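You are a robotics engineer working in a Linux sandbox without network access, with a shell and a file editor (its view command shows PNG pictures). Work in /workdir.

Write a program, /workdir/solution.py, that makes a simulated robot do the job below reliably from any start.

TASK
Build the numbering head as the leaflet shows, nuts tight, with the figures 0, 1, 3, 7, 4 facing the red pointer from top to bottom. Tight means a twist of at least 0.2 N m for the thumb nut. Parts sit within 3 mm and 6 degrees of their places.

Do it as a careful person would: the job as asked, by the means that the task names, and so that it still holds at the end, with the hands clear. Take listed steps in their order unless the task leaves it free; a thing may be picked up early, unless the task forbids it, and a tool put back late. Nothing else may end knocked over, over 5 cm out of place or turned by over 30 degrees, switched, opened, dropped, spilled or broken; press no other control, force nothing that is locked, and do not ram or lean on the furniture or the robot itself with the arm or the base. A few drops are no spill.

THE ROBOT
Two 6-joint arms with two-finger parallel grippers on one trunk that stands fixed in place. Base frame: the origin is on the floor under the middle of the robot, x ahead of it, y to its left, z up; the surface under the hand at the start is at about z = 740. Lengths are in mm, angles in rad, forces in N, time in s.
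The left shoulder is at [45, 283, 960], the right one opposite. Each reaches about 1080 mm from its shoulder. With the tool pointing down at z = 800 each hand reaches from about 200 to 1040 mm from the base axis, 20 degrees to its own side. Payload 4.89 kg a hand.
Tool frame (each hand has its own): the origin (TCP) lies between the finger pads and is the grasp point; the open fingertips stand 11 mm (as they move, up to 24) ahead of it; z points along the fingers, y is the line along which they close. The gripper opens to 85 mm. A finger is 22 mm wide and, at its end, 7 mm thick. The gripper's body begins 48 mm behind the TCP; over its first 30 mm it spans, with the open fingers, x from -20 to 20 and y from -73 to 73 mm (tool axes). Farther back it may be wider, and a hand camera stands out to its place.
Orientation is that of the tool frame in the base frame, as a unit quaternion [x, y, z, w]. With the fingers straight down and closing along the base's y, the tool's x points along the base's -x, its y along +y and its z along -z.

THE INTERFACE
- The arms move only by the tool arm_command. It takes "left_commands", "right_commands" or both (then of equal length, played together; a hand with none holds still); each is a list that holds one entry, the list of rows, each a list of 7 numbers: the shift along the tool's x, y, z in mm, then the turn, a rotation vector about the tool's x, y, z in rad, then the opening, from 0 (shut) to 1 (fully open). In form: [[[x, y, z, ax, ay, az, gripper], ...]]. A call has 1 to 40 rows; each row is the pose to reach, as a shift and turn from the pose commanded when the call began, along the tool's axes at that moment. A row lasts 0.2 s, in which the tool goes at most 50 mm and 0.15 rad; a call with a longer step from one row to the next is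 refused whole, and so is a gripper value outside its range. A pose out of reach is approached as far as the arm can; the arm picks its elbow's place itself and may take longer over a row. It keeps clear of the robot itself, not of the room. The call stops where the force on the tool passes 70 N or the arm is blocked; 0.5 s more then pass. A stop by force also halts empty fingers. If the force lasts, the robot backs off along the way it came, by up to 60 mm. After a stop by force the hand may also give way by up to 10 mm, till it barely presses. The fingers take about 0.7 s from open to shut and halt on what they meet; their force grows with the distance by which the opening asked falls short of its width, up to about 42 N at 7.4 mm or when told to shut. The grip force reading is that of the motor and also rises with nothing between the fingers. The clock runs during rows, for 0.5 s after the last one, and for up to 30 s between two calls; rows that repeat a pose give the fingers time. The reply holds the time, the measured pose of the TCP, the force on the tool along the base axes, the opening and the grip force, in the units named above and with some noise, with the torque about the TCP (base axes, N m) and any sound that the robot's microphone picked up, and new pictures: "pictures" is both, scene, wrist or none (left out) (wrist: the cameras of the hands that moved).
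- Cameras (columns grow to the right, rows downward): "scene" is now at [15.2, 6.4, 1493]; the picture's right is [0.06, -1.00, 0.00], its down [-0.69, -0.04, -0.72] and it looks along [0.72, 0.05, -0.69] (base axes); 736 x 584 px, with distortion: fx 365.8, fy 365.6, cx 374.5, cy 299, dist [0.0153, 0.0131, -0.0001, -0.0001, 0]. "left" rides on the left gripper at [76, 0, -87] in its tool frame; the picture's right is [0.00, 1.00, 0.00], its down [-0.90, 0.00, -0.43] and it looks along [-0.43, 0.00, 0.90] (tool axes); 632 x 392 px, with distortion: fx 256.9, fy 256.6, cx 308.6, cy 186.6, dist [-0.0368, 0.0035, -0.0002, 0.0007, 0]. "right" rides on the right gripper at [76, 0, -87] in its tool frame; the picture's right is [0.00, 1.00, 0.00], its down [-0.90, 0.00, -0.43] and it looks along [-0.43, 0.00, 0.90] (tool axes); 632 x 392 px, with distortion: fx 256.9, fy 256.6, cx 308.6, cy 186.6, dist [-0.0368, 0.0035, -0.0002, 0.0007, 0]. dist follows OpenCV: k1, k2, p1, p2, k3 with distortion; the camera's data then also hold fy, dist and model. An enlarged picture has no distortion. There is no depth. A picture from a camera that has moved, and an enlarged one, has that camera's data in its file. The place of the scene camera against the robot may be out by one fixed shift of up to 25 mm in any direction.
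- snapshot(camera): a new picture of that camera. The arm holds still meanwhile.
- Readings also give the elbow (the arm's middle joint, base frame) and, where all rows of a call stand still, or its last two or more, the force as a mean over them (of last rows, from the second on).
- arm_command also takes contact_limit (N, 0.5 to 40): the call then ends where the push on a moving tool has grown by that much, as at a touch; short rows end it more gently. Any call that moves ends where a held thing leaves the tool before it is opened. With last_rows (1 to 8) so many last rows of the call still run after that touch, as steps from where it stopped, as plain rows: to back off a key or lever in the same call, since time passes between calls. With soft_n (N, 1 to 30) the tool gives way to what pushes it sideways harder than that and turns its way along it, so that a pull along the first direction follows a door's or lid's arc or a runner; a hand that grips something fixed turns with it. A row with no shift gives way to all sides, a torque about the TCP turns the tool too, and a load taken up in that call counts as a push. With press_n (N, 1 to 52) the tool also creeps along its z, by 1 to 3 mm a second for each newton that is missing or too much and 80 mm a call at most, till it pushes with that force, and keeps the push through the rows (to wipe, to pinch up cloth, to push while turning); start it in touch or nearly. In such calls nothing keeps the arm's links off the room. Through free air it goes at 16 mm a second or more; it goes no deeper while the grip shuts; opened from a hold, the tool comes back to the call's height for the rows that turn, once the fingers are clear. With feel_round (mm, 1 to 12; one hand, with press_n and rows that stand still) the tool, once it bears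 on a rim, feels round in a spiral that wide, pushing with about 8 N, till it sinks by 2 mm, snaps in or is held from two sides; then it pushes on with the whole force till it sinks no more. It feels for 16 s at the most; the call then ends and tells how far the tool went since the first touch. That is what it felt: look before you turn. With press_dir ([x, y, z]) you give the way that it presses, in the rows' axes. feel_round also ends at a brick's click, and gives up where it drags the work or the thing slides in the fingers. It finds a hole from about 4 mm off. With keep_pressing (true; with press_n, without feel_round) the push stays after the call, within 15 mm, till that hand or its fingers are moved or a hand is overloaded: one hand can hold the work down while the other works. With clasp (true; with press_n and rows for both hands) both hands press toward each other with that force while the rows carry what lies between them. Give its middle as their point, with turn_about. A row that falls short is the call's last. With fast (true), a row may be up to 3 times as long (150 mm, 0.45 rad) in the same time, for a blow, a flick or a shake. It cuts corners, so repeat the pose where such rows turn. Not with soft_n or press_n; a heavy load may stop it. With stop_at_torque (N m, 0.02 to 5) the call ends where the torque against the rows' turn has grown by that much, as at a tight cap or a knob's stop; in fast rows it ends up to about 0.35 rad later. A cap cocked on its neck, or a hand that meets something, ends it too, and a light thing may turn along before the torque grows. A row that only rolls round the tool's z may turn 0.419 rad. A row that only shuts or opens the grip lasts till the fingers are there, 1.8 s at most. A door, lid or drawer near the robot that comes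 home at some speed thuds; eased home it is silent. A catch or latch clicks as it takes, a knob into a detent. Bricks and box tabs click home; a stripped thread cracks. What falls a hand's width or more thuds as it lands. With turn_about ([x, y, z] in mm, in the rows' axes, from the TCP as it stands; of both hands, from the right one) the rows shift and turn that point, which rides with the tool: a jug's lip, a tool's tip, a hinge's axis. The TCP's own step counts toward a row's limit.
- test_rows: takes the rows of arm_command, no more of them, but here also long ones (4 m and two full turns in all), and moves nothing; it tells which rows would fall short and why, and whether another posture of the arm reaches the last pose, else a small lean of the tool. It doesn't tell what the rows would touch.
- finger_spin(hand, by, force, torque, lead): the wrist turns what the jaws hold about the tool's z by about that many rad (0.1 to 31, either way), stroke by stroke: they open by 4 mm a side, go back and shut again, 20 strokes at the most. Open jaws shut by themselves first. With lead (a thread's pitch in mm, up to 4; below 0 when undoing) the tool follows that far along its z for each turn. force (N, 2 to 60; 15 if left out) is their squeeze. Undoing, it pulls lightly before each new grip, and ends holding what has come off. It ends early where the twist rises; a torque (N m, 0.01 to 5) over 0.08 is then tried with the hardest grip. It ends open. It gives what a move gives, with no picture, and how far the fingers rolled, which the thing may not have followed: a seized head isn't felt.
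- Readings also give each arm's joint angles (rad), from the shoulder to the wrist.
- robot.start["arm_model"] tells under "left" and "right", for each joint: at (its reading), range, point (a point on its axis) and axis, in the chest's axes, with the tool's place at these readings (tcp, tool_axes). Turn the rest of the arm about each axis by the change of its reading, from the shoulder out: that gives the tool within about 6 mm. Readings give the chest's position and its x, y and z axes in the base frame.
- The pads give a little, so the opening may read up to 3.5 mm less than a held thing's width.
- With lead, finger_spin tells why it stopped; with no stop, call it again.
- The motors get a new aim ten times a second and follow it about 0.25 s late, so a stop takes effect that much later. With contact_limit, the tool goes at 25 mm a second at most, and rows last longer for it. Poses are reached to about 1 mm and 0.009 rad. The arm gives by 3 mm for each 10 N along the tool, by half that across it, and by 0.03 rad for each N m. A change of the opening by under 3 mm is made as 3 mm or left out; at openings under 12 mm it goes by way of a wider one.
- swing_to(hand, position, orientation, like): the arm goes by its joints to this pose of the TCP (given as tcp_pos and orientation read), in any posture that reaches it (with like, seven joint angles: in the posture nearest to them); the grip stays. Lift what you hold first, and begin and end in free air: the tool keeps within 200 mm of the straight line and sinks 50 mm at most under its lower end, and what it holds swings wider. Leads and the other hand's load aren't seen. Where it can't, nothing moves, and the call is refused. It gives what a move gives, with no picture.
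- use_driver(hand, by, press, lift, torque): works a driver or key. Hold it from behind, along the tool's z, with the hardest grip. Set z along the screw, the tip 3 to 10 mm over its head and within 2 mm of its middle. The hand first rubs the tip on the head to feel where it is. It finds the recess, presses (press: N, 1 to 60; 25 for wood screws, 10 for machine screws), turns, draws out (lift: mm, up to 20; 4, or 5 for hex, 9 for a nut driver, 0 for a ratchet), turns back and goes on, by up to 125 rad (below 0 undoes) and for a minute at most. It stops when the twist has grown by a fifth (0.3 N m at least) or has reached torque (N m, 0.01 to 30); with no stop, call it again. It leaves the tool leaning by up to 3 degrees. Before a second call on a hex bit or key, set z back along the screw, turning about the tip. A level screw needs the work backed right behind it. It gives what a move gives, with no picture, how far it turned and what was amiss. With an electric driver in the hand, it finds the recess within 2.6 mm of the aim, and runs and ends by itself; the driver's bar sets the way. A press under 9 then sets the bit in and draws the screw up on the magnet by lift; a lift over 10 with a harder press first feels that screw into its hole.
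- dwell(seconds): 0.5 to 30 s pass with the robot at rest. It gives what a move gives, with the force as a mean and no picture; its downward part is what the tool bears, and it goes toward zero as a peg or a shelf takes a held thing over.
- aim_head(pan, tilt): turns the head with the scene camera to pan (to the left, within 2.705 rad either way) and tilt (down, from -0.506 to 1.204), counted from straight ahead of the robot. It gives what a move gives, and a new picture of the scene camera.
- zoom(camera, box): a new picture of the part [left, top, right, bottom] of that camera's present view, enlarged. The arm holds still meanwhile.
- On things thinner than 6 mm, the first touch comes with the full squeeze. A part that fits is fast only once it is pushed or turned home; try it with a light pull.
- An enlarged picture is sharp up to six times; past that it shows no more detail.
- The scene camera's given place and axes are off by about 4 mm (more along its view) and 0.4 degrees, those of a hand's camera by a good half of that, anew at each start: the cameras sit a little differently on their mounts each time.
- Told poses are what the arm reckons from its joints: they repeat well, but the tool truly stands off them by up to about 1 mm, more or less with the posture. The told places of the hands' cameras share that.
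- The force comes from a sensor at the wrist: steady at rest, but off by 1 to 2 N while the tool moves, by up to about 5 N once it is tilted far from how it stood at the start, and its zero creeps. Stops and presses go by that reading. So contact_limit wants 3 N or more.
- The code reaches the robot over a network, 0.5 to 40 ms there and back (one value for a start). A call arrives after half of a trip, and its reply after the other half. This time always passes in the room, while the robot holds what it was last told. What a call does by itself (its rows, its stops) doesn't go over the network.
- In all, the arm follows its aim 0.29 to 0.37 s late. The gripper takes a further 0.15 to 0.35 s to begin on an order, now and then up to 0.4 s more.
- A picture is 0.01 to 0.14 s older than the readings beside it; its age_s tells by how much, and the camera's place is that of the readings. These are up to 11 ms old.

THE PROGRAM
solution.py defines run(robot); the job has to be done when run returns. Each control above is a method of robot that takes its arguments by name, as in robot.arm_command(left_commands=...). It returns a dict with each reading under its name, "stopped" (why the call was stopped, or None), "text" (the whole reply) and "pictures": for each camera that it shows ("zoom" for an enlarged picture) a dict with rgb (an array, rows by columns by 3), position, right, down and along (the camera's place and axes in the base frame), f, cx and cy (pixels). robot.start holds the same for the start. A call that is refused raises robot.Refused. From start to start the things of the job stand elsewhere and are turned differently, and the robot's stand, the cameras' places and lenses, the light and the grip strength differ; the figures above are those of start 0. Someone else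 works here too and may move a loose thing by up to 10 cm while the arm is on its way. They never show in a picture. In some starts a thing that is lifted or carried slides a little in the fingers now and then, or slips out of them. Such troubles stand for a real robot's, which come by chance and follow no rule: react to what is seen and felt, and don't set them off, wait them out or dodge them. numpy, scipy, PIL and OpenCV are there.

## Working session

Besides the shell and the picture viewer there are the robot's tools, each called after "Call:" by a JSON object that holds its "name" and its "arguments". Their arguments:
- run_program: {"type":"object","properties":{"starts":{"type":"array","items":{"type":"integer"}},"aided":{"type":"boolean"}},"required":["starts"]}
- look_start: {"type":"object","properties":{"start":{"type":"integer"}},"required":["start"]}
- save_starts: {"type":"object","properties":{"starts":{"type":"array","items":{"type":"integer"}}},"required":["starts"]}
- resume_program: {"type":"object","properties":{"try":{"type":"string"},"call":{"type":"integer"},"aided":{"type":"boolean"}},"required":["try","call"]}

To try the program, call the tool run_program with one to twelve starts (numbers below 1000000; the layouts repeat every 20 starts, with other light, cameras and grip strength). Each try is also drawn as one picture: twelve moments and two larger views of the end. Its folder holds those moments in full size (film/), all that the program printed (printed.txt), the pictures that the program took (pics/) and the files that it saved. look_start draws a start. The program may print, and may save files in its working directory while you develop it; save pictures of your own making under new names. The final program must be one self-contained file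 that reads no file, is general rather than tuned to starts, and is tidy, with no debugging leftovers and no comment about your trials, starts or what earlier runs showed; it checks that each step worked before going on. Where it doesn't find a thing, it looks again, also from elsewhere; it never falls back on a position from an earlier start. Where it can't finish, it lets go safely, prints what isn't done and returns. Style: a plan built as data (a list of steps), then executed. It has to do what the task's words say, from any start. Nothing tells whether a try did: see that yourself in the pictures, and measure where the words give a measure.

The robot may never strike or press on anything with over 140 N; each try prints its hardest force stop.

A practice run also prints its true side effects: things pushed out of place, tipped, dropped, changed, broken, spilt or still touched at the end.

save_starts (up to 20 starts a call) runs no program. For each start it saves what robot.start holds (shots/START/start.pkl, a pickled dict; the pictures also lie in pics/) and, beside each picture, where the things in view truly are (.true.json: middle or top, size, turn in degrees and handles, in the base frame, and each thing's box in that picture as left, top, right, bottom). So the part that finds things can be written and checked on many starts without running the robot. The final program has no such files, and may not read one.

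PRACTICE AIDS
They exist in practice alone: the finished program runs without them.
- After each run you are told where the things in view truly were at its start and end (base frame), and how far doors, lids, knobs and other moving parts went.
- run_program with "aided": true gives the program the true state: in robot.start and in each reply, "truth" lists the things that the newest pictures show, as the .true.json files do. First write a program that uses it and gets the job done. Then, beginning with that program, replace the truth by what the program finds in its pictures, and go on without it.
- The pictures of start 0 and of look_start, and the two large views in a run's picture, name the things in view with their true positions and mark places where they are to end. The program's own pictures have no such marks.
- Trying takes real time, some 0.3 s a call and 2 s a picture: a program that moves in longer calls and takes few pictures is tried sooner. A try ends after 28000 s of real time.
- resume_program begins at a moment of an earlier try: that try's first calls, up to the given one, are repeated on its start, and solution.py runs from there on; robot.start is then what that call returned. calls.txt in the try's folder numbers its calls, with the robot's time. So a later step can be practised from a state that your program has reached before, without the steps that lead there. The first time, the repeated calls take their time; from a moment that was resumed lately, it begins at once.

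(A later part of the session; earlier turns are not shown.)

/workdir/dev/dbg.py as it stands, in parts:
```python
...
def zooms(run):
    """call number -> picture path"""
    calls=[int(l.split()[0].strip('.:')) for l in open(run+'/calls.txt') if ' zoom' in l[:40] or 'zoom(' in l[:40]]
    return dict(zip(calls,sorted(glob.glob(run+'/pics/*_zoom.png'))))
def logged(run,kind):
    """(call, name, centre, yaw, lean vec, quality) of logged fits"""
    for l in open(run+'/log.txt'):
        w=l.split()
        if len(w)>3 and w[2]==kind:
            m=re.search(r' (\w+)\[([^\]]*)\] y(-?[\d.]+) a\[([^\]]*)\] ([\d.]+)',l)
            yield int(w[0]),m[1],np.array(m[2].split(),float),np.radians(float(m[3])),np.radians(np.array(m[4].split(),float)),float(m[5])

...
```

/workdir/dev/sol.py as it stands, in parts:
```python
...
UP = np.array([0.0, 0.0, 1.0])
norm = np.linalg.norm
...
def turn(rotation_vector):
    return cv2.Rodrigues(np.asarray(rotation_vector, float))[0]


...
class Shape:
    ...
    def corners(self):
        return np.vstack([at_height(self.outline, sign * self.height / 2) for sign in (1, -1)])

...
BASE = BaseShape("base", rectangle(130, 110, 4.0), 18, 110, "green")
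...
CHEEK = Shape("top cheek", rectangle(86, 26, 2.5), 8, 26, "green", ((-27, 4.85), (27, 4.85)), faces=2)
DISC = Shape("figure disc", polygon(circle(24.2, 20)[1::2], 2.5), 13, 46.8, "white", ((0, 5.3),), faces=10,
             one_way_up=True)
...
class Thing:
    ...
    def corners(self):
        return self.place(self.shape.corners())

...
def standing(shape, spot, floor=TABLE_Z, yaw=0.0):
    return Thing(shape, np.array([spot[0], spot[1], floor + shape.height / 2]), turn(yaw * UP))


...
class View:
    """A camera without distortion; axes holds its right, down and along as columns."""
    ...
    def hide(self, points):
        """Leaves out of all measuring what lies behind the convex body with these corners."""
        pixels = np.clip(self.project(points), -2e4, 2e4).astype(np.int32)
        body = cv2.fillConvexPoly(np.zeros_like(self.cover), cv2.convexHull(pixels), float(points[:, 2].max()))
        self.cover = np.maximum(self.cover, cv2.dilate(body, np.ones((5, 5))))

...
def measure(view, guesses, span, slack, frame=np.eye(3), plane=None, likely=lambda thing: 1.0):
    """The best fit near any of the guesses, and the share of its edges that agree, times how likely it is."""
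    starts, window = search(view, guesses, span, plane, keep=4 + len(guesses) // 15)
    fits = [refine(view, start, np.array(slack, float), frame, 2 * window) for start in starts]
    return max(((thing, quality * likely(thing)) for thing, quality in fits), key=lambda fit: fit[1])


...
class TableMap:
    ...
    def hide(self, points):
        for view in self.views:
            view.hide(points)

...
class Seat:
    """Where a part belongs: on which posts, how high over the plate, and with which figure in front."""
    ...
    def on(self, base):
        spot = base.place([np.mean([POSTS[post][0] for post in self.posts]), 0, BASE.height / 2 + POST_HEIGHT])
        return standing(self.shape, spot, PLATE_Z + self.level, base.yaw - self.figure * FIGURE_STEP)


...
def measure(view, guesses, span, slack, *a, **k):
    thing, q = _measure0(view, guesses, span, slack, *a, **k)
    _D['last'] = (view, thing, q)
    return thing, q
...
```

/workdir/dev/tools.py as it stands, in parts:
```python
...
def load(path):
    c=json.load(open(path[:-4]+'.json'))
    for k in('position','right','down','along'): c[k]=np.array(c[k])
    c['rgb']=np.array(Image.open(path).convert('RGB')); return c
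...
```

View /tmp/a.png

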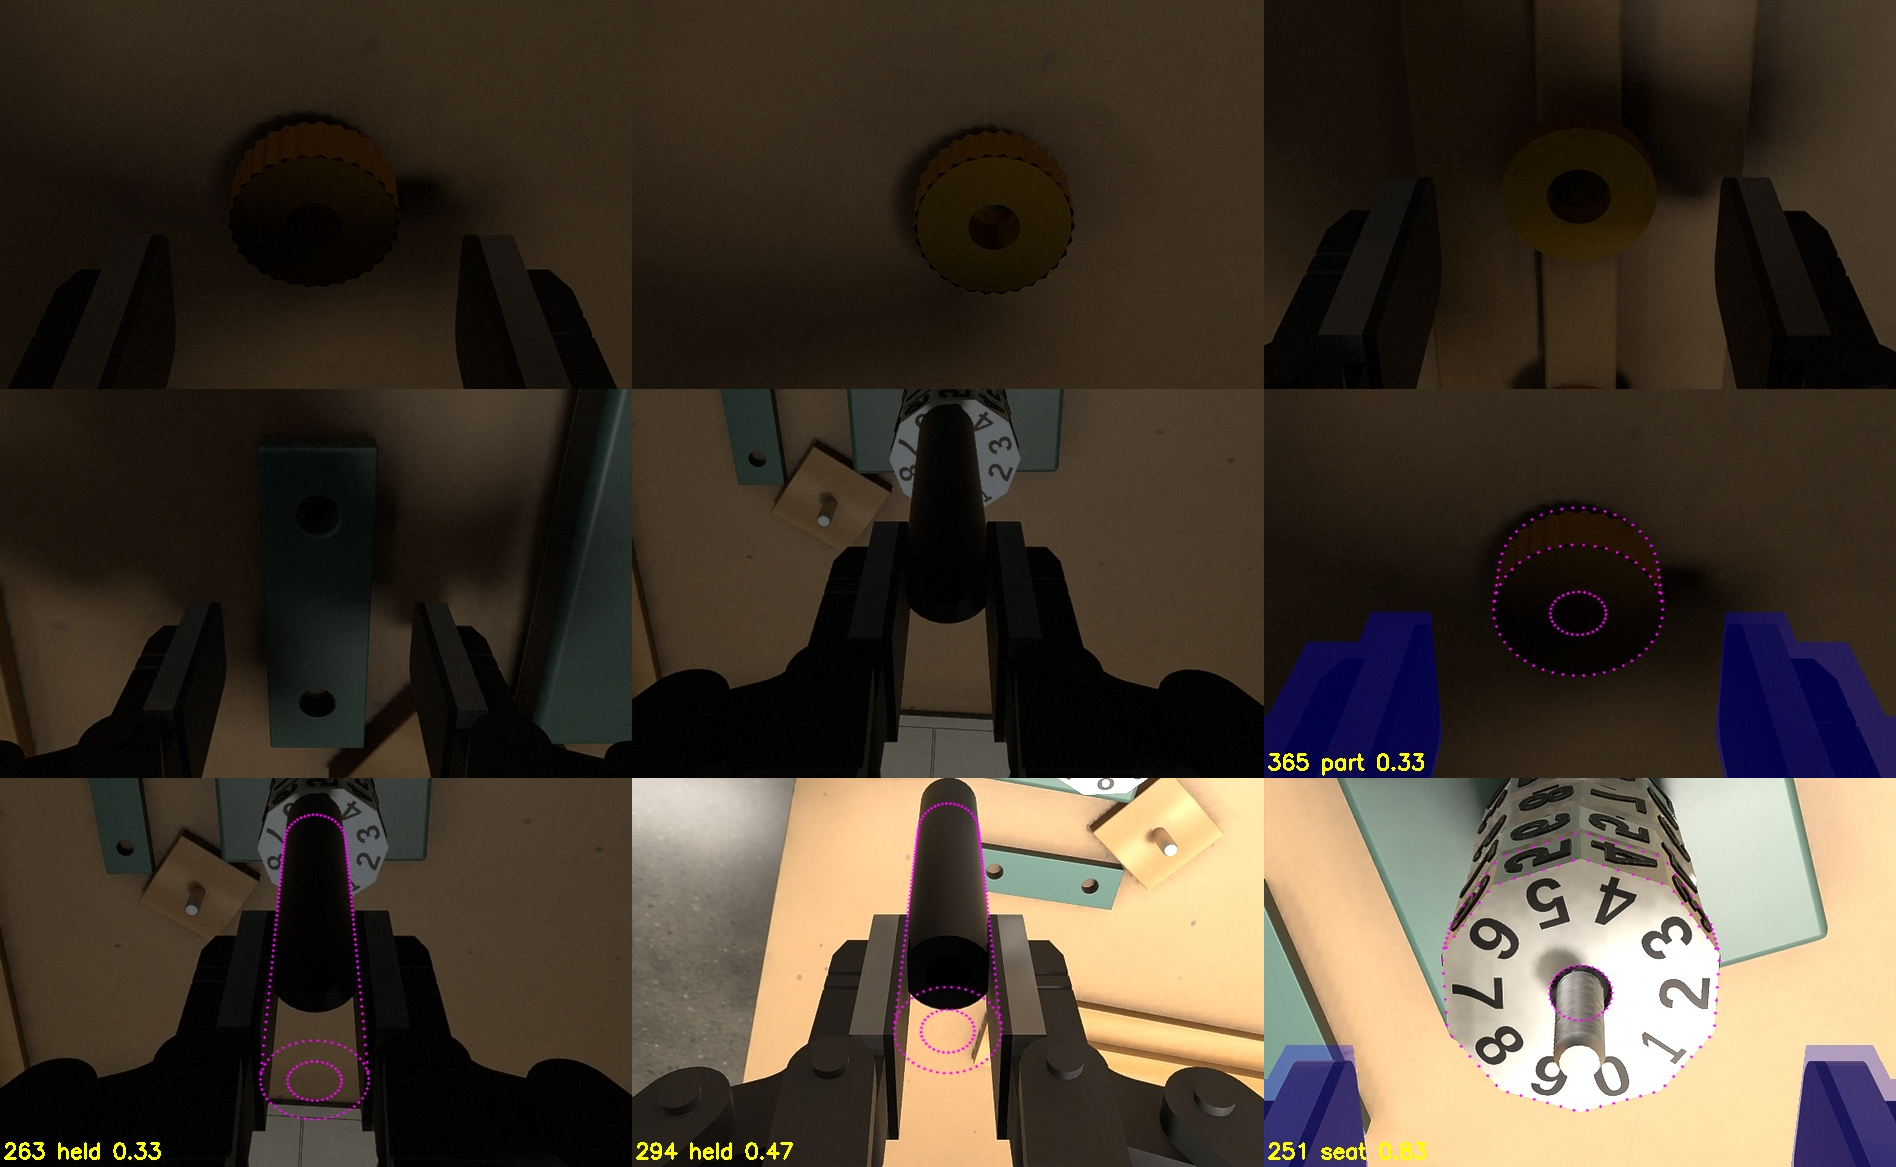

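```bash
cd /workdir; cat > /tmp/w.py <<'EOF'
import sys; sys.path.insert(0,'/workdir/dev')
from dbg import *
run='/workdir/runs/018_start29'; Z=zooms(run)
for n,name,c,yaw,a,q in logged(run,'base'):
    if 249<n<380:
        v=View(load(Z[n])); B=standing(BASE,c,yaw=yaw)
        if v.eye[2]>1400: continue
        D=Seat(DISC,('front',),77,0).on(B)
        if n>315: v.hide(Seat(CHEEK,('front','rear'),90).on(B).corners())
        t,qq=measure(v,[Thing(DISC,D.centre,turn(k*UP)@D.axes) for k in(0,-.1,.1)],2,(1,1,1,.01,.01,.1))
        print(n,round(np.degrees(t.yaw-yaw),1),round(qq,2),end=' | ')
print()
for run in sorted(glob.glob('/workdir/runs/01[4678]_*')):
    Z=zooms(run) if glob.glob(run+'/calls.txt') else {}
    out={}
    for n,f in list(Z.items())[::6]:
        p=load(f); cam='scene' if p['position'][2]>1400 else 'left' if p['position'][1]>150 else 'right' if p['position'][1]<-150 else None
        if cam:
            s=cv2.GaussianBlur(p['rgb'].astype(np.float32),(0,0),1.0); g=norm(cv2.Sobel(s,-1,2,0)/4,axis=2)
            out.setdefault(cam,[]).append((np.median(p['rgb']),np.median(g)))
    if out: print(run[-11:],{k:(int(np.min(np.array(v)[:,0])),int(np.max(np.array(v)[:,0])),round(float(np.median(np.array(v)[:,1])),2)) for k,v in sorted(out.items())})
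EOF
python3 /tmp/w.py
```

```text
250 0.1 0.8 | 262 0.4 0.52 | 277 -5.1 0.81 | 281 -5.5 0.77 | 293 -4.5 0.84 | 301 -5.0 0.78 | 313 0.7 0.31 | 320 -4.6 0.81 | 332 -3.5 0.43 | 340 -5.7 0.59 | 346 -5.1 0.79 | 350 -1.3 0.41 | 358 -4.3 0.73 | 373 -4.4 0.87 | 377 -5.6 0.87 | 
014_start21 {'right': (132, 132, 0.54), 'scene': (45, 128, 0.38)}
014_start22 {'right': (145, 145, 0.53), 'scene': (67, 126, 0.58)}
014_start24 {'left': (89, 89, 0.91), 'scene': (25, 132, 0.3)}
014_start26 {'right': (112, 112, 0.57), 'scene': (51, 126, 0.46)}
016_start27 {'left': (101, 117, 0.53), 'right': (112, 112, 0.36), 'scene': (34, 133, 0.87)}
016_start34 {'left': (100, 100, 0.66), 'scene': (21, 128, 0.28)}
016_start35 {'right': (89, 89, 0.35), 'scene': (79, 131, 0.33)}
017_start45 {'right': (102, 117, 0.91), 'scene': (89, 121, 0.84)}
017_start48 {'scene': (40, 124, 0.75)}
017_start54 {'left': (101, 101, 0.55), 'scene': (19, 109, 0.45)}
017_start58 {'right': (106, 133, 0.56), 'scene': (48, 132, 0.76)}
017_start64 {'scene': (31, 112, 0.88)}
017_start83 {'left': (118, 122, 0.44), 'right': (123, 123, 0.38), 'scene': (32, 127, 0.48)}
018_start29 {'left': (148, 148, 0.34), 'right': (32, 37, 0.51), 'scene': (27, 124, 0.64)}
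018_start30 {'right': (68, 68, 0.33), 'scene': (32, 121, 0.42)}
018_start31 {'right': (88, 88, 0.36), 'scene': (30, 113, 0.3)}
018_start32 {'left': (83, 83, 0.53), 'scene': (23, 99, 0.69)}
018_start33 {'left': (131, 139, 0.7), 'scene': (30, 155, 0.89)}
018_start36 {'scene': (45, 125, 0.78)}
018_start37 {'scene': (39, 113, 0.48)}
018_start39 {'left': (82, 91, 0.41), 'right': (95, 129, 0.78), 'scene': (64, 141, 0.67)}
018_start40 {'right': (96, 99, 0.5), 'scene': (56, 116, 0.27)}
018_start78 {'right': (95, 144, 0.79), 'scene': (61, 137, 0.3)}
```

```bash
cd /workdir && cat build.sh && wc -l dev/p*.py && cat dev/p1_head.py dev/p2_geom.py dev/p3_shapes.py
```

```text
#!/bin/bash
# dev/sol.py = parts + logging; dev/final.py = parts without the note() lines
cd /workdir; cat dev/p[0-9]*.py dev/debug_tail.py > dev/sol.py
cat dev/p[0-9]*.py | grep -v '^ *note(' > dev/final.py
   15 dev/p1_head.py
   42 dev/p2_geom.py
  230 dev/p3_shapes.py
  188 dev/p4_vision.py
  138 dev/p5_survey.py
  236 dev/p6_arm.py
  361 dev/p7_bench.py
  179 dev/p8_plan.py
  368 dev/p9_job.py
 1757 total
"""Builds the numbering head: five rings and figure discs, sleeve, cheek, two nuts.

Things are first found with the head camera, then measured with a hand camera by
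fitting their known outlines to the picture.  A tool pose is [x, y, z, yaw, tilt]:
yaw turns about the vertical, tilt about the line along which the fingers close.
Lengths are in mm, angles in rad.
"""
from dataclasses import dataclass, field, replace
from functools import cached_property, lru_cache, partial
from itertools import combinations

import cv2
import numpy as np
from scipy.spatial.transform import Rotation

# ---------------------------------------------------------------- geometry

UP = np.array([0.0, 0.0, 1.0])
norm = np.linalg.norm


class Trouble(Exception):
    """A step did not go as planned; the table has to be looked at again."""


def unit(vector):
    return vector / norm(vector, axis=-1, keepdims=True)


def wrap(angle):
    return (angle + np.pi) % (2 * np.pi) - np.pi


def heading(angle):
    return np.array([np.cos(angle), np.sin(angle), 0.0])


def bearing(vector):
    return np.arctan2(vector[1], vector[0])


def turn(rotation_vector):
    return cv2.Rodrigues(np.asarray(rotation_vector, float))[0]


def tool_axes(pose):
    """The tool's axes as columns; with tilt > 0 the fingers lean away from the camera."""
    ahead = heading(pose[3])
    along = np.sin(pose[4]) * ahead - np.cos(pose[4]) * UP
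    across = -np.cos(pose[4]) * ahead - np.sin(pose[4]) * UP
    return np.column_stack([across, heading(pose[3] + np.pi / 2), along])


def shifted(pose, shift):
    return np.concatenate([pose[:3] + shift, pose[3:]])


# ---------------------------------------------------------------- the parts

def circle(radius, count=48):
    angles = np.arange(count) * 2 * np.pi / count
    return radius * np.column_stack([np.cos(angles), np.sin(angles)])


def polygon(corners, spacing):
    """The outline through the corners, with points put in between."""
    corners = np.asarray(corners, float)
    return np.vstack([np.linspace(a, b, int(np.ceil(norm(b - a) / spacing)), endpoint=False)
                      for a, b in zip(corners, np.roll(corners, -1, axis=0))])


def rectangle(length, width, spacing):
    return polygon(np.array([[1, 1], [-1, 1], [-1, -1], [1, -1]]) * [length / 2, width / 2], spacing)


def at_height(outline, z):
    return np.column_stack([outline, np.full(len(outline), float(z))])


def sides(outline, z):
    """Middle points and directions of the pieces of a closed outline."""
    start = at_height(outline, z)
    end = np.roll(start, -1, axis=0)
    return (start + end) / 2, unit(end - start)


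def uprights(xy, low, high):
    """Points and directions along a line parallel to z."""
    heights = np.arange(low + 1, high - 0.5, 2.0)
    return np.array([[*xy, z] for z in heights]).reshape(-1, 3), np.tile(UP, (len(heights), 1))


def prism_edges(outline, low, high, eye):
    """The rims and the outermost upright edges of a prism, as far as they are seen from eye."""
    found = []
    for sign, z in ((1, high), (-1, low)):
        points, along = sides(outline, z)
        facing = np.sum((eye - points) * np.cross(along, UP), axis=1) > 0
        seen = facing | (sign * (eye[2] - z) > 0)
        found.append((points[seen], along[seen]))
    return found + [uprights(corner, low, high) for corner in outline[facing != np.roll(facing, 1)]]


def joined(edges):
    return tuple(np.vstack(column) for column in zip(*edges))


@dataclass(eq=False)
class Shape:
    """A prism about z, centred on its origin; its lowest part may be a narrower foot."""
    name: str
    outline: np.ndarray
    height: float
    width: float
    colour: str
    holes: tuple = ()
    faces: int = 0
    foot: float = 0.0
    one_way_up: bool = False

    def edges(self, eye):
        """Points and directions of the edges that can be seen from eye."""
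        top, under = self.height / 2, self.foot - self.height / 2
        found = prism_edges(self.outline, under, top, eye)
        if abs(eye[2]) - top > 0.25 * norm(eye):
            found += [sides(circle(radius, 32) + [x, 0], np.sign(eye[2]) * top) for x, radius in self.holes]
        if self.foot:
            points, along = joined(prism_edges(circle(FOOT_RADIUS, 32), -top, under, eye))
            passing = points + (eye - points) * (under - points[:, 2:]) / (eye[2] - points[:, 2:])
            in_sight = (points[:, 2] < under) & ((eye[2] < under) | (norm(passing[:, :2], axis=1) > self.width / 2))
            stands_out = (points @ eye > -top * eye[2]) | (-eye[2] < 0.6 * norm(eye))
            found.append((points[in_sight & stands_out], along[in_sight & stands_out]))
        return joined(found)

    def corners(self):
        return np.vstack([at_height(self.outline, sign * self.height / 2) for sign in (1, -1)])

    def gap_to(self, points):
        """The distance from the box round it to the nearest of the points."""
        return norm(np.maximum(abs(points) - [*self.outline.max(axis=0), self.height / 2], 0), axis=1).min()

    @cached_property
    def skin(self):
        """Points all over its top and sides, for keeping clear of it."""
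        spacing = max(4.0, self.width / 30)
        x, y = np.meshgrid(*(np.arange(-limit, limit, spacing) for limit in self.outline.max(axis=0)))
        inside = [cv2.pointPolygonTest(np.float32(self.outline), xy, False) > 0 for xy in zip(x.flat, y.flat)]
        levels = np.linspace(self.height / 2, -self.height / 2, int(self.height / 6) + 1)
        return np.vstack([at_height(np.column_stack([x.flat, y.flat])[inside], self.height / 2)]
                         + [at_height(self.outline[::2], z) for z in levels])


class BaseShape(Shape):
    """The plate with its pointer and posts; x runs towards the pointer."""

    def edges(self, eye):
        top = self.height / 2
        points, along = sides(self.outline, top)
        outward = np.cross(along, UP)
        facing = np.sum((eye - points) * outward, axis=1) > 0
        core = points - FILLET * outward - UP * np.where(facing, self.height - FILLET, FILLET)[:, None]
        graze = unit(np.cross(along, eye - core))
        graze *= np.sign(np.sum(graze * (core - [0, 0, 0]), axis=1))[:, None]
        found = [(core + FILLET * graze, along), sides(polygon(POINTER, 2.0), top + 1)]
        tip = top + POST_HEIGHT
        for x, radius in POSTS.values():
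            side = unit(np.cross(UP, eye - [x, 0, 0]))[:2]
            for sign in (1, -1):
                found.append(uprights([x, 0] + sign * radius * side, top + 20, tip - THREAD_LENGTH))
                found.append(uprights([x, 0] + sign * THREAD_RADIUS * side, tip - THREAD_LENGTH, tip - 1))
            found.append(sides(circle(TIP_RADIUS, 24) + [x, 0], tip))
        return joined(found)


class StackedShape(BaseShape):
    """The base with the cheek on top of the stack."""

    def edges(self, eye):
        rim = sides(CHEEK.outline[::2] + [MIDWAY, 0], self.height / 2 + SLEEVE.height + CHEEK.height - 0.5)
        return joined([super().edges(eye), rim])


FILLET, FOOT_RADIUS = 3.5, 8.0
POINTER = [(41.0, 0.0), (60.0, -9.0), (60.0, 9.0)]
POSTS = {"front": (14.0, 5.0), "rear": (-40.0, 3.95)}
MIDWAY = -13.0
POST_HEIGHT, THREAD_LENGTH, THREAD_RADIUS, TIP_RADIUS = 111.0, 20.0, 4.0, 3.0

BASE = BaseShape("base", rectangle(130, 110, 4.0), 18, 110, "green")
STACKED_BASE = StackedShape("base", BASE.outline, BASE.height, BASE.width, BASE.colour)
RING = Shape("spacer ring", circle(13), 5, 26, "brass", ((0, 5.3),))
NUT = Shape("thumb nut", circle(13), 14, 26, "brass", ((0, 4.3),), foot=4, one_way_up=True)
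SLEEVE = Shape("distance sleeve", circle(9), 90, 18, "black", ((0, 4.5),))
CHEEK = Shape("top cheek", rectangle(86, 26, 2.5), 8, 26, "green", ((-27, 4.85), (27, 4.85)), faces=2)
DISC = Shape("figure disc", polygon(circle(24.2, 20)[1::2], 2.5), 13, 46.8, "white", ((0, 5.3),), faces=10,
             one_way_up=True)
POST = Shape("post", circle(5, 16), POST_HEIGHT, 10, "steel")
BOARD = Shape("spacer board", rectangle(300, 60, 2.5), 8, 60, "wood")
RAIL = Shape("rail", rectangle(290, 14, 2.0), 8, 14, "wood")
STAND = Shape("peg stand", circle(35), 10, 70, "wood")
PEG = Shape("peg", circle(4, 16), 20, 8, "wood")
LEAFLET = Shape("leaflet", rectangle(298, 421, 6.0), 2, 421, "white")
COUNTS = {RING: 5, DISC: 5, SLEEVE: 1, CHEEK: 1, NUT: 2}

TABLE_Z = 740.0
PLATE_Z = TABLE_Z + BASE.height
TIP_Z = PLATE_Z + POST_HEIGHT
RAIL_Z = TABLE_Z + BOARD.height + RAIL.height
LEAFLET_LEAN = 0.48


@dataclass(eq=False)
class Thing:
    shape: Shape
    centre: np.ndarray
    axes: np.ndarray = field(default_factory=lambda: np.eye(3))

    @property
    def yaw(self):
        return bearing(self.axes[:, 0])

    @property
    def lean(self):
        return np.arccos(np.clip(self.axes[2, 2], -1, 1))

    @property
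    def is_flat(self):
        return np.sin(self.lean) < 0.07

    @property
    def bottom(self):
        return self.corners()[:, 2].min()

    @property
    def top(self):
        return self.corners()[:, 2].max()

    def place(self, points):
        return np.asarray(points, float) @ self.axes.T + self.centre

    def local(self, points):
        return (points - self.centre) @ self.axes

    def corners(self):
        return self.place(self.shape.corners())

    def distance(self, other):
        return norm((self.centre - other.centre)[:2])


def standing(shape, spot, floor=TABLE_Z, yaw=0.0):
    return Thing(shape, np.array([spot[0], spot[1], floor + shape.height / 2]), turn(yaw * UP))


def lying(shape, spot, floor, axes):
    thing = Thing(shape, np.array([spot[0], spot[1], 0.0]), axes)
    return Thing(shape, thing.centre + (floor - thing.bottom) * UP, axes)


@lru_cache
def ways_to_lie(shape):
    """Orientations, a few mm of outline apart, in which a fallen part may have come to rest."""
    step = min(0.35, 7 / norm(shape.corners(), axis=1).max())
    found = []
    for lean in np.linspace(0, np.pi, 2 * int(np.pi / 2 / step) + 1):
        if shape.one_way_up or lean < 1.6:
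            count = int(2 * np.pi * (1 if shape.faces == 2 else np.sin(lean)) / step) + 1
            yaws = np.arange(count) * 2 * np.pi / count if count > 1 or not shape.faces else (0, 0.21, 0.42)
            found += [turn(yaw * UP) @ turn([0, lean, 0]) for yaw in yaws]
    if shape is CHEEK:
        found = [axes for axes in found if axes[2, 2] > 0.7]
        found += [turn(yaw * UP) @ turn([roll, 0, 0]) for roll in (0.4, 0.8) for yaw in np.arange(0, 2 * np.pi, step)]
    return found


def overturned(thing):
    return Thing(thing.shape, thing.centre, thing.axes * [1, -1, -1])


def levelled(thing):
    """The thing quite flat if it nearly is, and counted as upright if either side may be up."""
    if not thing.is_flat:
        return thing
    flat = Thing(thing.shape, thing.centre, turn(thing.yaw * UP))
    return overturned(flat) if thing.shape.one_way_up and thing.lean > 1 else flat
```

```bash
cd /workdir && cat dev/p4_vision.py
```

```text
# ---------------------------------------------------------------- measuring in pictures

class View:
    """A camera without distortion; axes holds its right, down and along as columns."""

    def __init__(self, picture, eye=None, axes=None):
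        self.rgb = picture["rgb"]
        self.eye = np.array(picture["position"] if eye is None else eye, float)
        self.axes = camera_axes(picture) if axes is None else axes
        self.f, self.middle = picture["f"], np.array([picture["cx"], picture["cy"]])
        self.size = np.array(self.rgb.shape[1::-1])
        self.cover = np.zeros(self.rgb.shape[:2], np.float32)
        self.smooth = cv2.GaussianBlur(self.rgb.astype(np.float32), (0, 0), 1.0)

    def project(self, points):
        seen = (points - self.eye) @ self.axes
        return self.middle + self.f * seen[..., :2] / np.maximum(seen[..., 2:], 1.0)

    def box_round(self, points):
        """The zoom box that holds the points."""
        pixels = np.clip(self.project(points), 0, self.size)
        low = np.minimum(np.floor(pixels.min(axis=0)), self.size - 24)
        return [int(v) for v in (*low, *np.maximum(np.ceil(pixels.max(axis=0)), low + 24))]

    def hide(self, points):
        """Leaves out of all measuring what lies behind the convex body with these corners."""
        pixels = np.clip(self.project(points), -2e4, 2e4).astype(np.int32)
        body = cv2.fillConvexPoly(np.zeros_like(self.cover), cv2.convexHull(pixels), float(points[:, 2].max()))
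        self.cover = np.maximum(self.cover, cv2.dilate(body, np.ones((5, 5))))

    def shows(self, points):
        pixels = self.project(points)
        inside = np.all((pixels >= 2) & (pixels < self.size - 3), axis=-1)
        return inside & (points[..., 2] > sample(self.cover, pixels, cv2.INTER_NEAREST))

    def edge_maps(self, blur, count=8):
        """For each of count directions, how clearly there is an edge across it."""
        image = cv2.GaussianBlur(self.smooth, (0, 0), blur)
        gx, gy = (cv2.Sobel(image, -1, dx, 1 - dx) * blur / 8 for dx in (1, 0))
        xx, xy, yy = (np.sum(a * b, axis=2) for a, b in ((gx, gx), (gx, gy), (gy, gy)))
        maps = []
        for angle in np.arange(count) * np.pi / count:
            c, s = np.cos(angle), np.sin(angle)
            across = np.maximum(c * c * xx + 2 * c * s * xy + s * s * yy, 0)
            maps.append(np.sqrt(across) * across / (xx + yy + 1e-3) / (np.sqrt(xx + yy) + 12))
        return np.array(maps, np.float32)


def camera_axes(picture):
    return Rotation.from_matrix(np.column_stack([picture[k] for k in ("right", "down", "along")])).as_matrix()


def sample(image, pixels, how=cv2.INTER_LINEAR):
    flat = pixels.reshape(-1, pixels.shape[-2], 2).astype(np.float32)
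    return cv2.remap(image, flat, None, how).reshape(pixels.shape[:-1] + image.shape[2:])


def seen_edges(view, thing):
    """The thing's edge points in space, their pixels and the edge normals in the picture."""
    eye = thing.local(view.eye)
    points, along = thing.shape.edges(eye)
    crosswise = abs(along @ unit(eye)) < 0.97
    points, along = points[crosswise], along[crosswise]
    pixels = view.project(thing.place(points))
    tangent = unit(view.project(thing.place(points + 0.1 * along)) - pixels + 1e-9)
    return thing.place(points), pixels, tangent[:, ::-1] * [1, -1]


def search(view, guesses, span, plane, keep):
    """Slides each guess by up to span in a plane; returns those that lie best on edges."""
    plane = np.eye(3)[:2] if plane is None else plane
    pixel = norm(guesses[0].centre - view.eye) / view.f
    step = max(span / 20, 2.5 * pixel)
    maps = view.edge_maps(round(0.7 * step / pixel))
    ticks = np.arange(-np.ceil(span / step), np.ceil(span / step) + 1) * step
    shifts = np.stack(np.meshgrid(ticks, ticks), axis=-1) @ plane
    peaks = []
    for guess in guesses:
        points, _, normals = seen_edges(view, guess)
        way = np.round(np.arctan2(normals[:, 1], normals[:, 0]) / np.pi * len(maps)).astype(int) % len(maps)
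        points = points + shifts[:, :, None]
        column, row = np.moveaxis(np.clip(np.round(view.project(points)), 0, view.size - 1).astype(int), -1, 0)
        score = np.where(view.shows(points), maps[way, row, column], 0.15).mean(axis=-1)
        for i, j in zip(*np.nonzero(score >= cv2.dilate(score, np.ones((3, 3))))):
            peaks.append((score[i, j], Thing(guess.shape, guess.centre + shifts[i, j], guess.axes)))
    return [thing for _, thing in sorted(peaks, key=lambda peak: -peak[0])[:keep]], step / pixel


def edge_offsets(view, pixels, normals, window):
    """How far along each normal the nearest clear edge lies, and how clear it is."""
    offsets = np.arange(-window - 1.5, window + 1.6, 0.5)
    line = pixels[:, None] + offsets[:, None] * normals[:, None]
    aside = normals[:, None, ::-1] * [1, -1]
    profile = sum(sample(view.smooth, line + k * aside) for k in (-2, 0, 2)) / 3
    slope = norm(profile[:, 2:] - profile[:, :-2], axis=-1)
    before, here, after = slope[:, :-2], slope[:, 1:-1], slope[:, 2:]
    offsets = offsets[2:-2]
    clearness = np.where((here >= before) & (here > after), here ** 2 / (here ** 2 + 16), 0)
    best = np.argmax(clearness * here ** 0.3 * np.exp(-(offsets / window) ** 2), axis=1)
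    before, here, after, clearness = (a[np.arange(len(best)), best] for a in (before, here, after, clearness))
    between = np.clip(0.5 * (before - after) / np.minimum(before - 2 * here + after, -1e-6), -0.5, 0.5)
    return offsets[best] + 0.5 * between, clearness


def refine(view, guess, slack, frame, window):
    """Fits a thing to the picture's edges; returns it and the share of its edges that agree.

    slack tells how far it may be expected to shift along and turn about the frame's axes.
    """
    thing, state = guess, np.zeros(6)
    for window in np.geomspace(max(window, 4.0), 2.0, 7):
        points, pixels, normals = seen_edges(view, thing)
        shown = view.shows(points)
        if shown.sum() < 30:
            return thing, 0.0
        points, pixels, normals = points[shown], pixels[shown], normals[shown]
        offsets, clearness = edge_offsets(view, pixels, normals, window)
        moves = [*frame.T, *(np.cross(axis, points - thing.centre) for axis in frame.T)]
        slopes = np.column_stack([np.sum((view.project(points + 1e-3 * move) - pixels) * normals, axis=1)
                                  for move in moves]) * 1e3
        change = np.zeros(6)
        for _ in range(4):
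            weight = clearness / (1 + ((offsets - slopes @ change) / (0.4 * window)) ** 2) ** 2
            weighted = slopes.T * weight * 2 / window
            change = np.linalg.solve(weighted @ slopes + np.diag(slack ** -2.0),
                                     weighted @ offsets - state / slack ** 2)
        state += change
        thing = Thing(guess.shape, guess.centre + frame @ state[:3], turn(frame @ state[3:]) @ guess.axes)
    return thing, float(np.mean(clearness * np.exp(-((offsets - slopes @ change) / 1.2) ** 2)))


def measure(view, guesses, span, slack, frame=np.eye(3), plane=None, likely=lambda thing: 1.0):
    """The best fit near any of the guesses, and the share of its edges that agree, times how likely it is."""
    starts, window = search(view, guesses, span, plane, keep=4 + len(guesses) // 15)
    fits = [refine(view, start, np.array(slack, float), frame, 2 * window) for start in starts]
    return max(((thing, quality * likely(thing)) for thing, quality in fits), key=lambda fit: fit[1])


def drawn_figures():
    """The figures 0 to 9 as they are printed on a disc, 4 pixels to the mm."""
    cells = np.zeros((10, 40, 30), np.float32)
    for figure, cell in enumerate(cells):
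        page = cv2.putText(np.zeros((150, 150), np.uint8), str(figure), (20, 120), cv2.FONT_HERSHEY_SIMPLEX, 4, 1, 15)
        left, top, width, height = cv2.boundingRect(page)
        half = 6 if figure == 1 else 11
        cell[4:36, 15 - half:15 + half] = cv2.resize(page[top:top + height, left:left + width], (2 * half, 32))
        cell[:] = cv2.GaussianBlur(cell, (0, 0), 1.5)
    return cells.reshape(10, -1)


FIGURES = drawn_figures()
FIGURE_STEP = np.pi / 5


def figure_cells(view, disc):
    """The brightness all over the ten places on the disc's top where figures stand, and which of them are seen."""
    out, aside = np.meshgrid(17.5 + (np.arange(40) - 19.5) / 4, (np.arange(30) - 14.5) / 4, indexing="ij")
    cell = np.column_stack([out.ravel(), aside.ravel(), np.full(out.size, DISC.height / 2)])
    points = np.array([disc.place(cell @ turn(k * FIGURE_STEP * UP).T) for k in range(10)])
    return sample(view.smooth, view.project(points)).sum(axis=2), view.shows(points).all(axis=1)


def read_disc(view, disc):
    """The disc with its x turned to the figure 0, or None if its figures can't be made out."""
    cells, shown = figure_cells(view, disc)
    if shown.sum() < 4:
        return None
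    ink, drawn = (unit(values - values.mean(axis=1, keepdims=True) + 1e-6) for values in (-cells, FIGURES))
    scores = np.array([np.sum(ink * np.roll(drawn, k, axis=0), axis=1)[shown].mean() for k in range(10)])
    second, best = np.argsort(scores)[-2:]
    note("read", scores[best], scores[best] - scores[second], np.median((cells.std(axis=1) / cells.mean(axis=1))[shown]))
    if scores[best] - scores[second] < 0.1:
        return None
    return Thing(DISC, disc.centre, disc.axes @ turn(best * FIGURE_STEP * UP))


def figures_on_top(view, disc):
    """The disc with its z to the side that bears the figures, as far as this view tells."""
    facing = unit(view.eye - disc.centre) @ disc.axes[:, 2]
    seen = disc if facing > 0 else overturned(disc)
    cells, shown = figure_cells(view, seen)
    if abs(facing) < 0.3 or shown.sum() < 4:
        return disc
    if np.median((cells.std(axis=1) / cells.mean(axis=1))[shown]) < 0.04:
        return overturned(seen)
    return read_disc(view, seen) or seen
```

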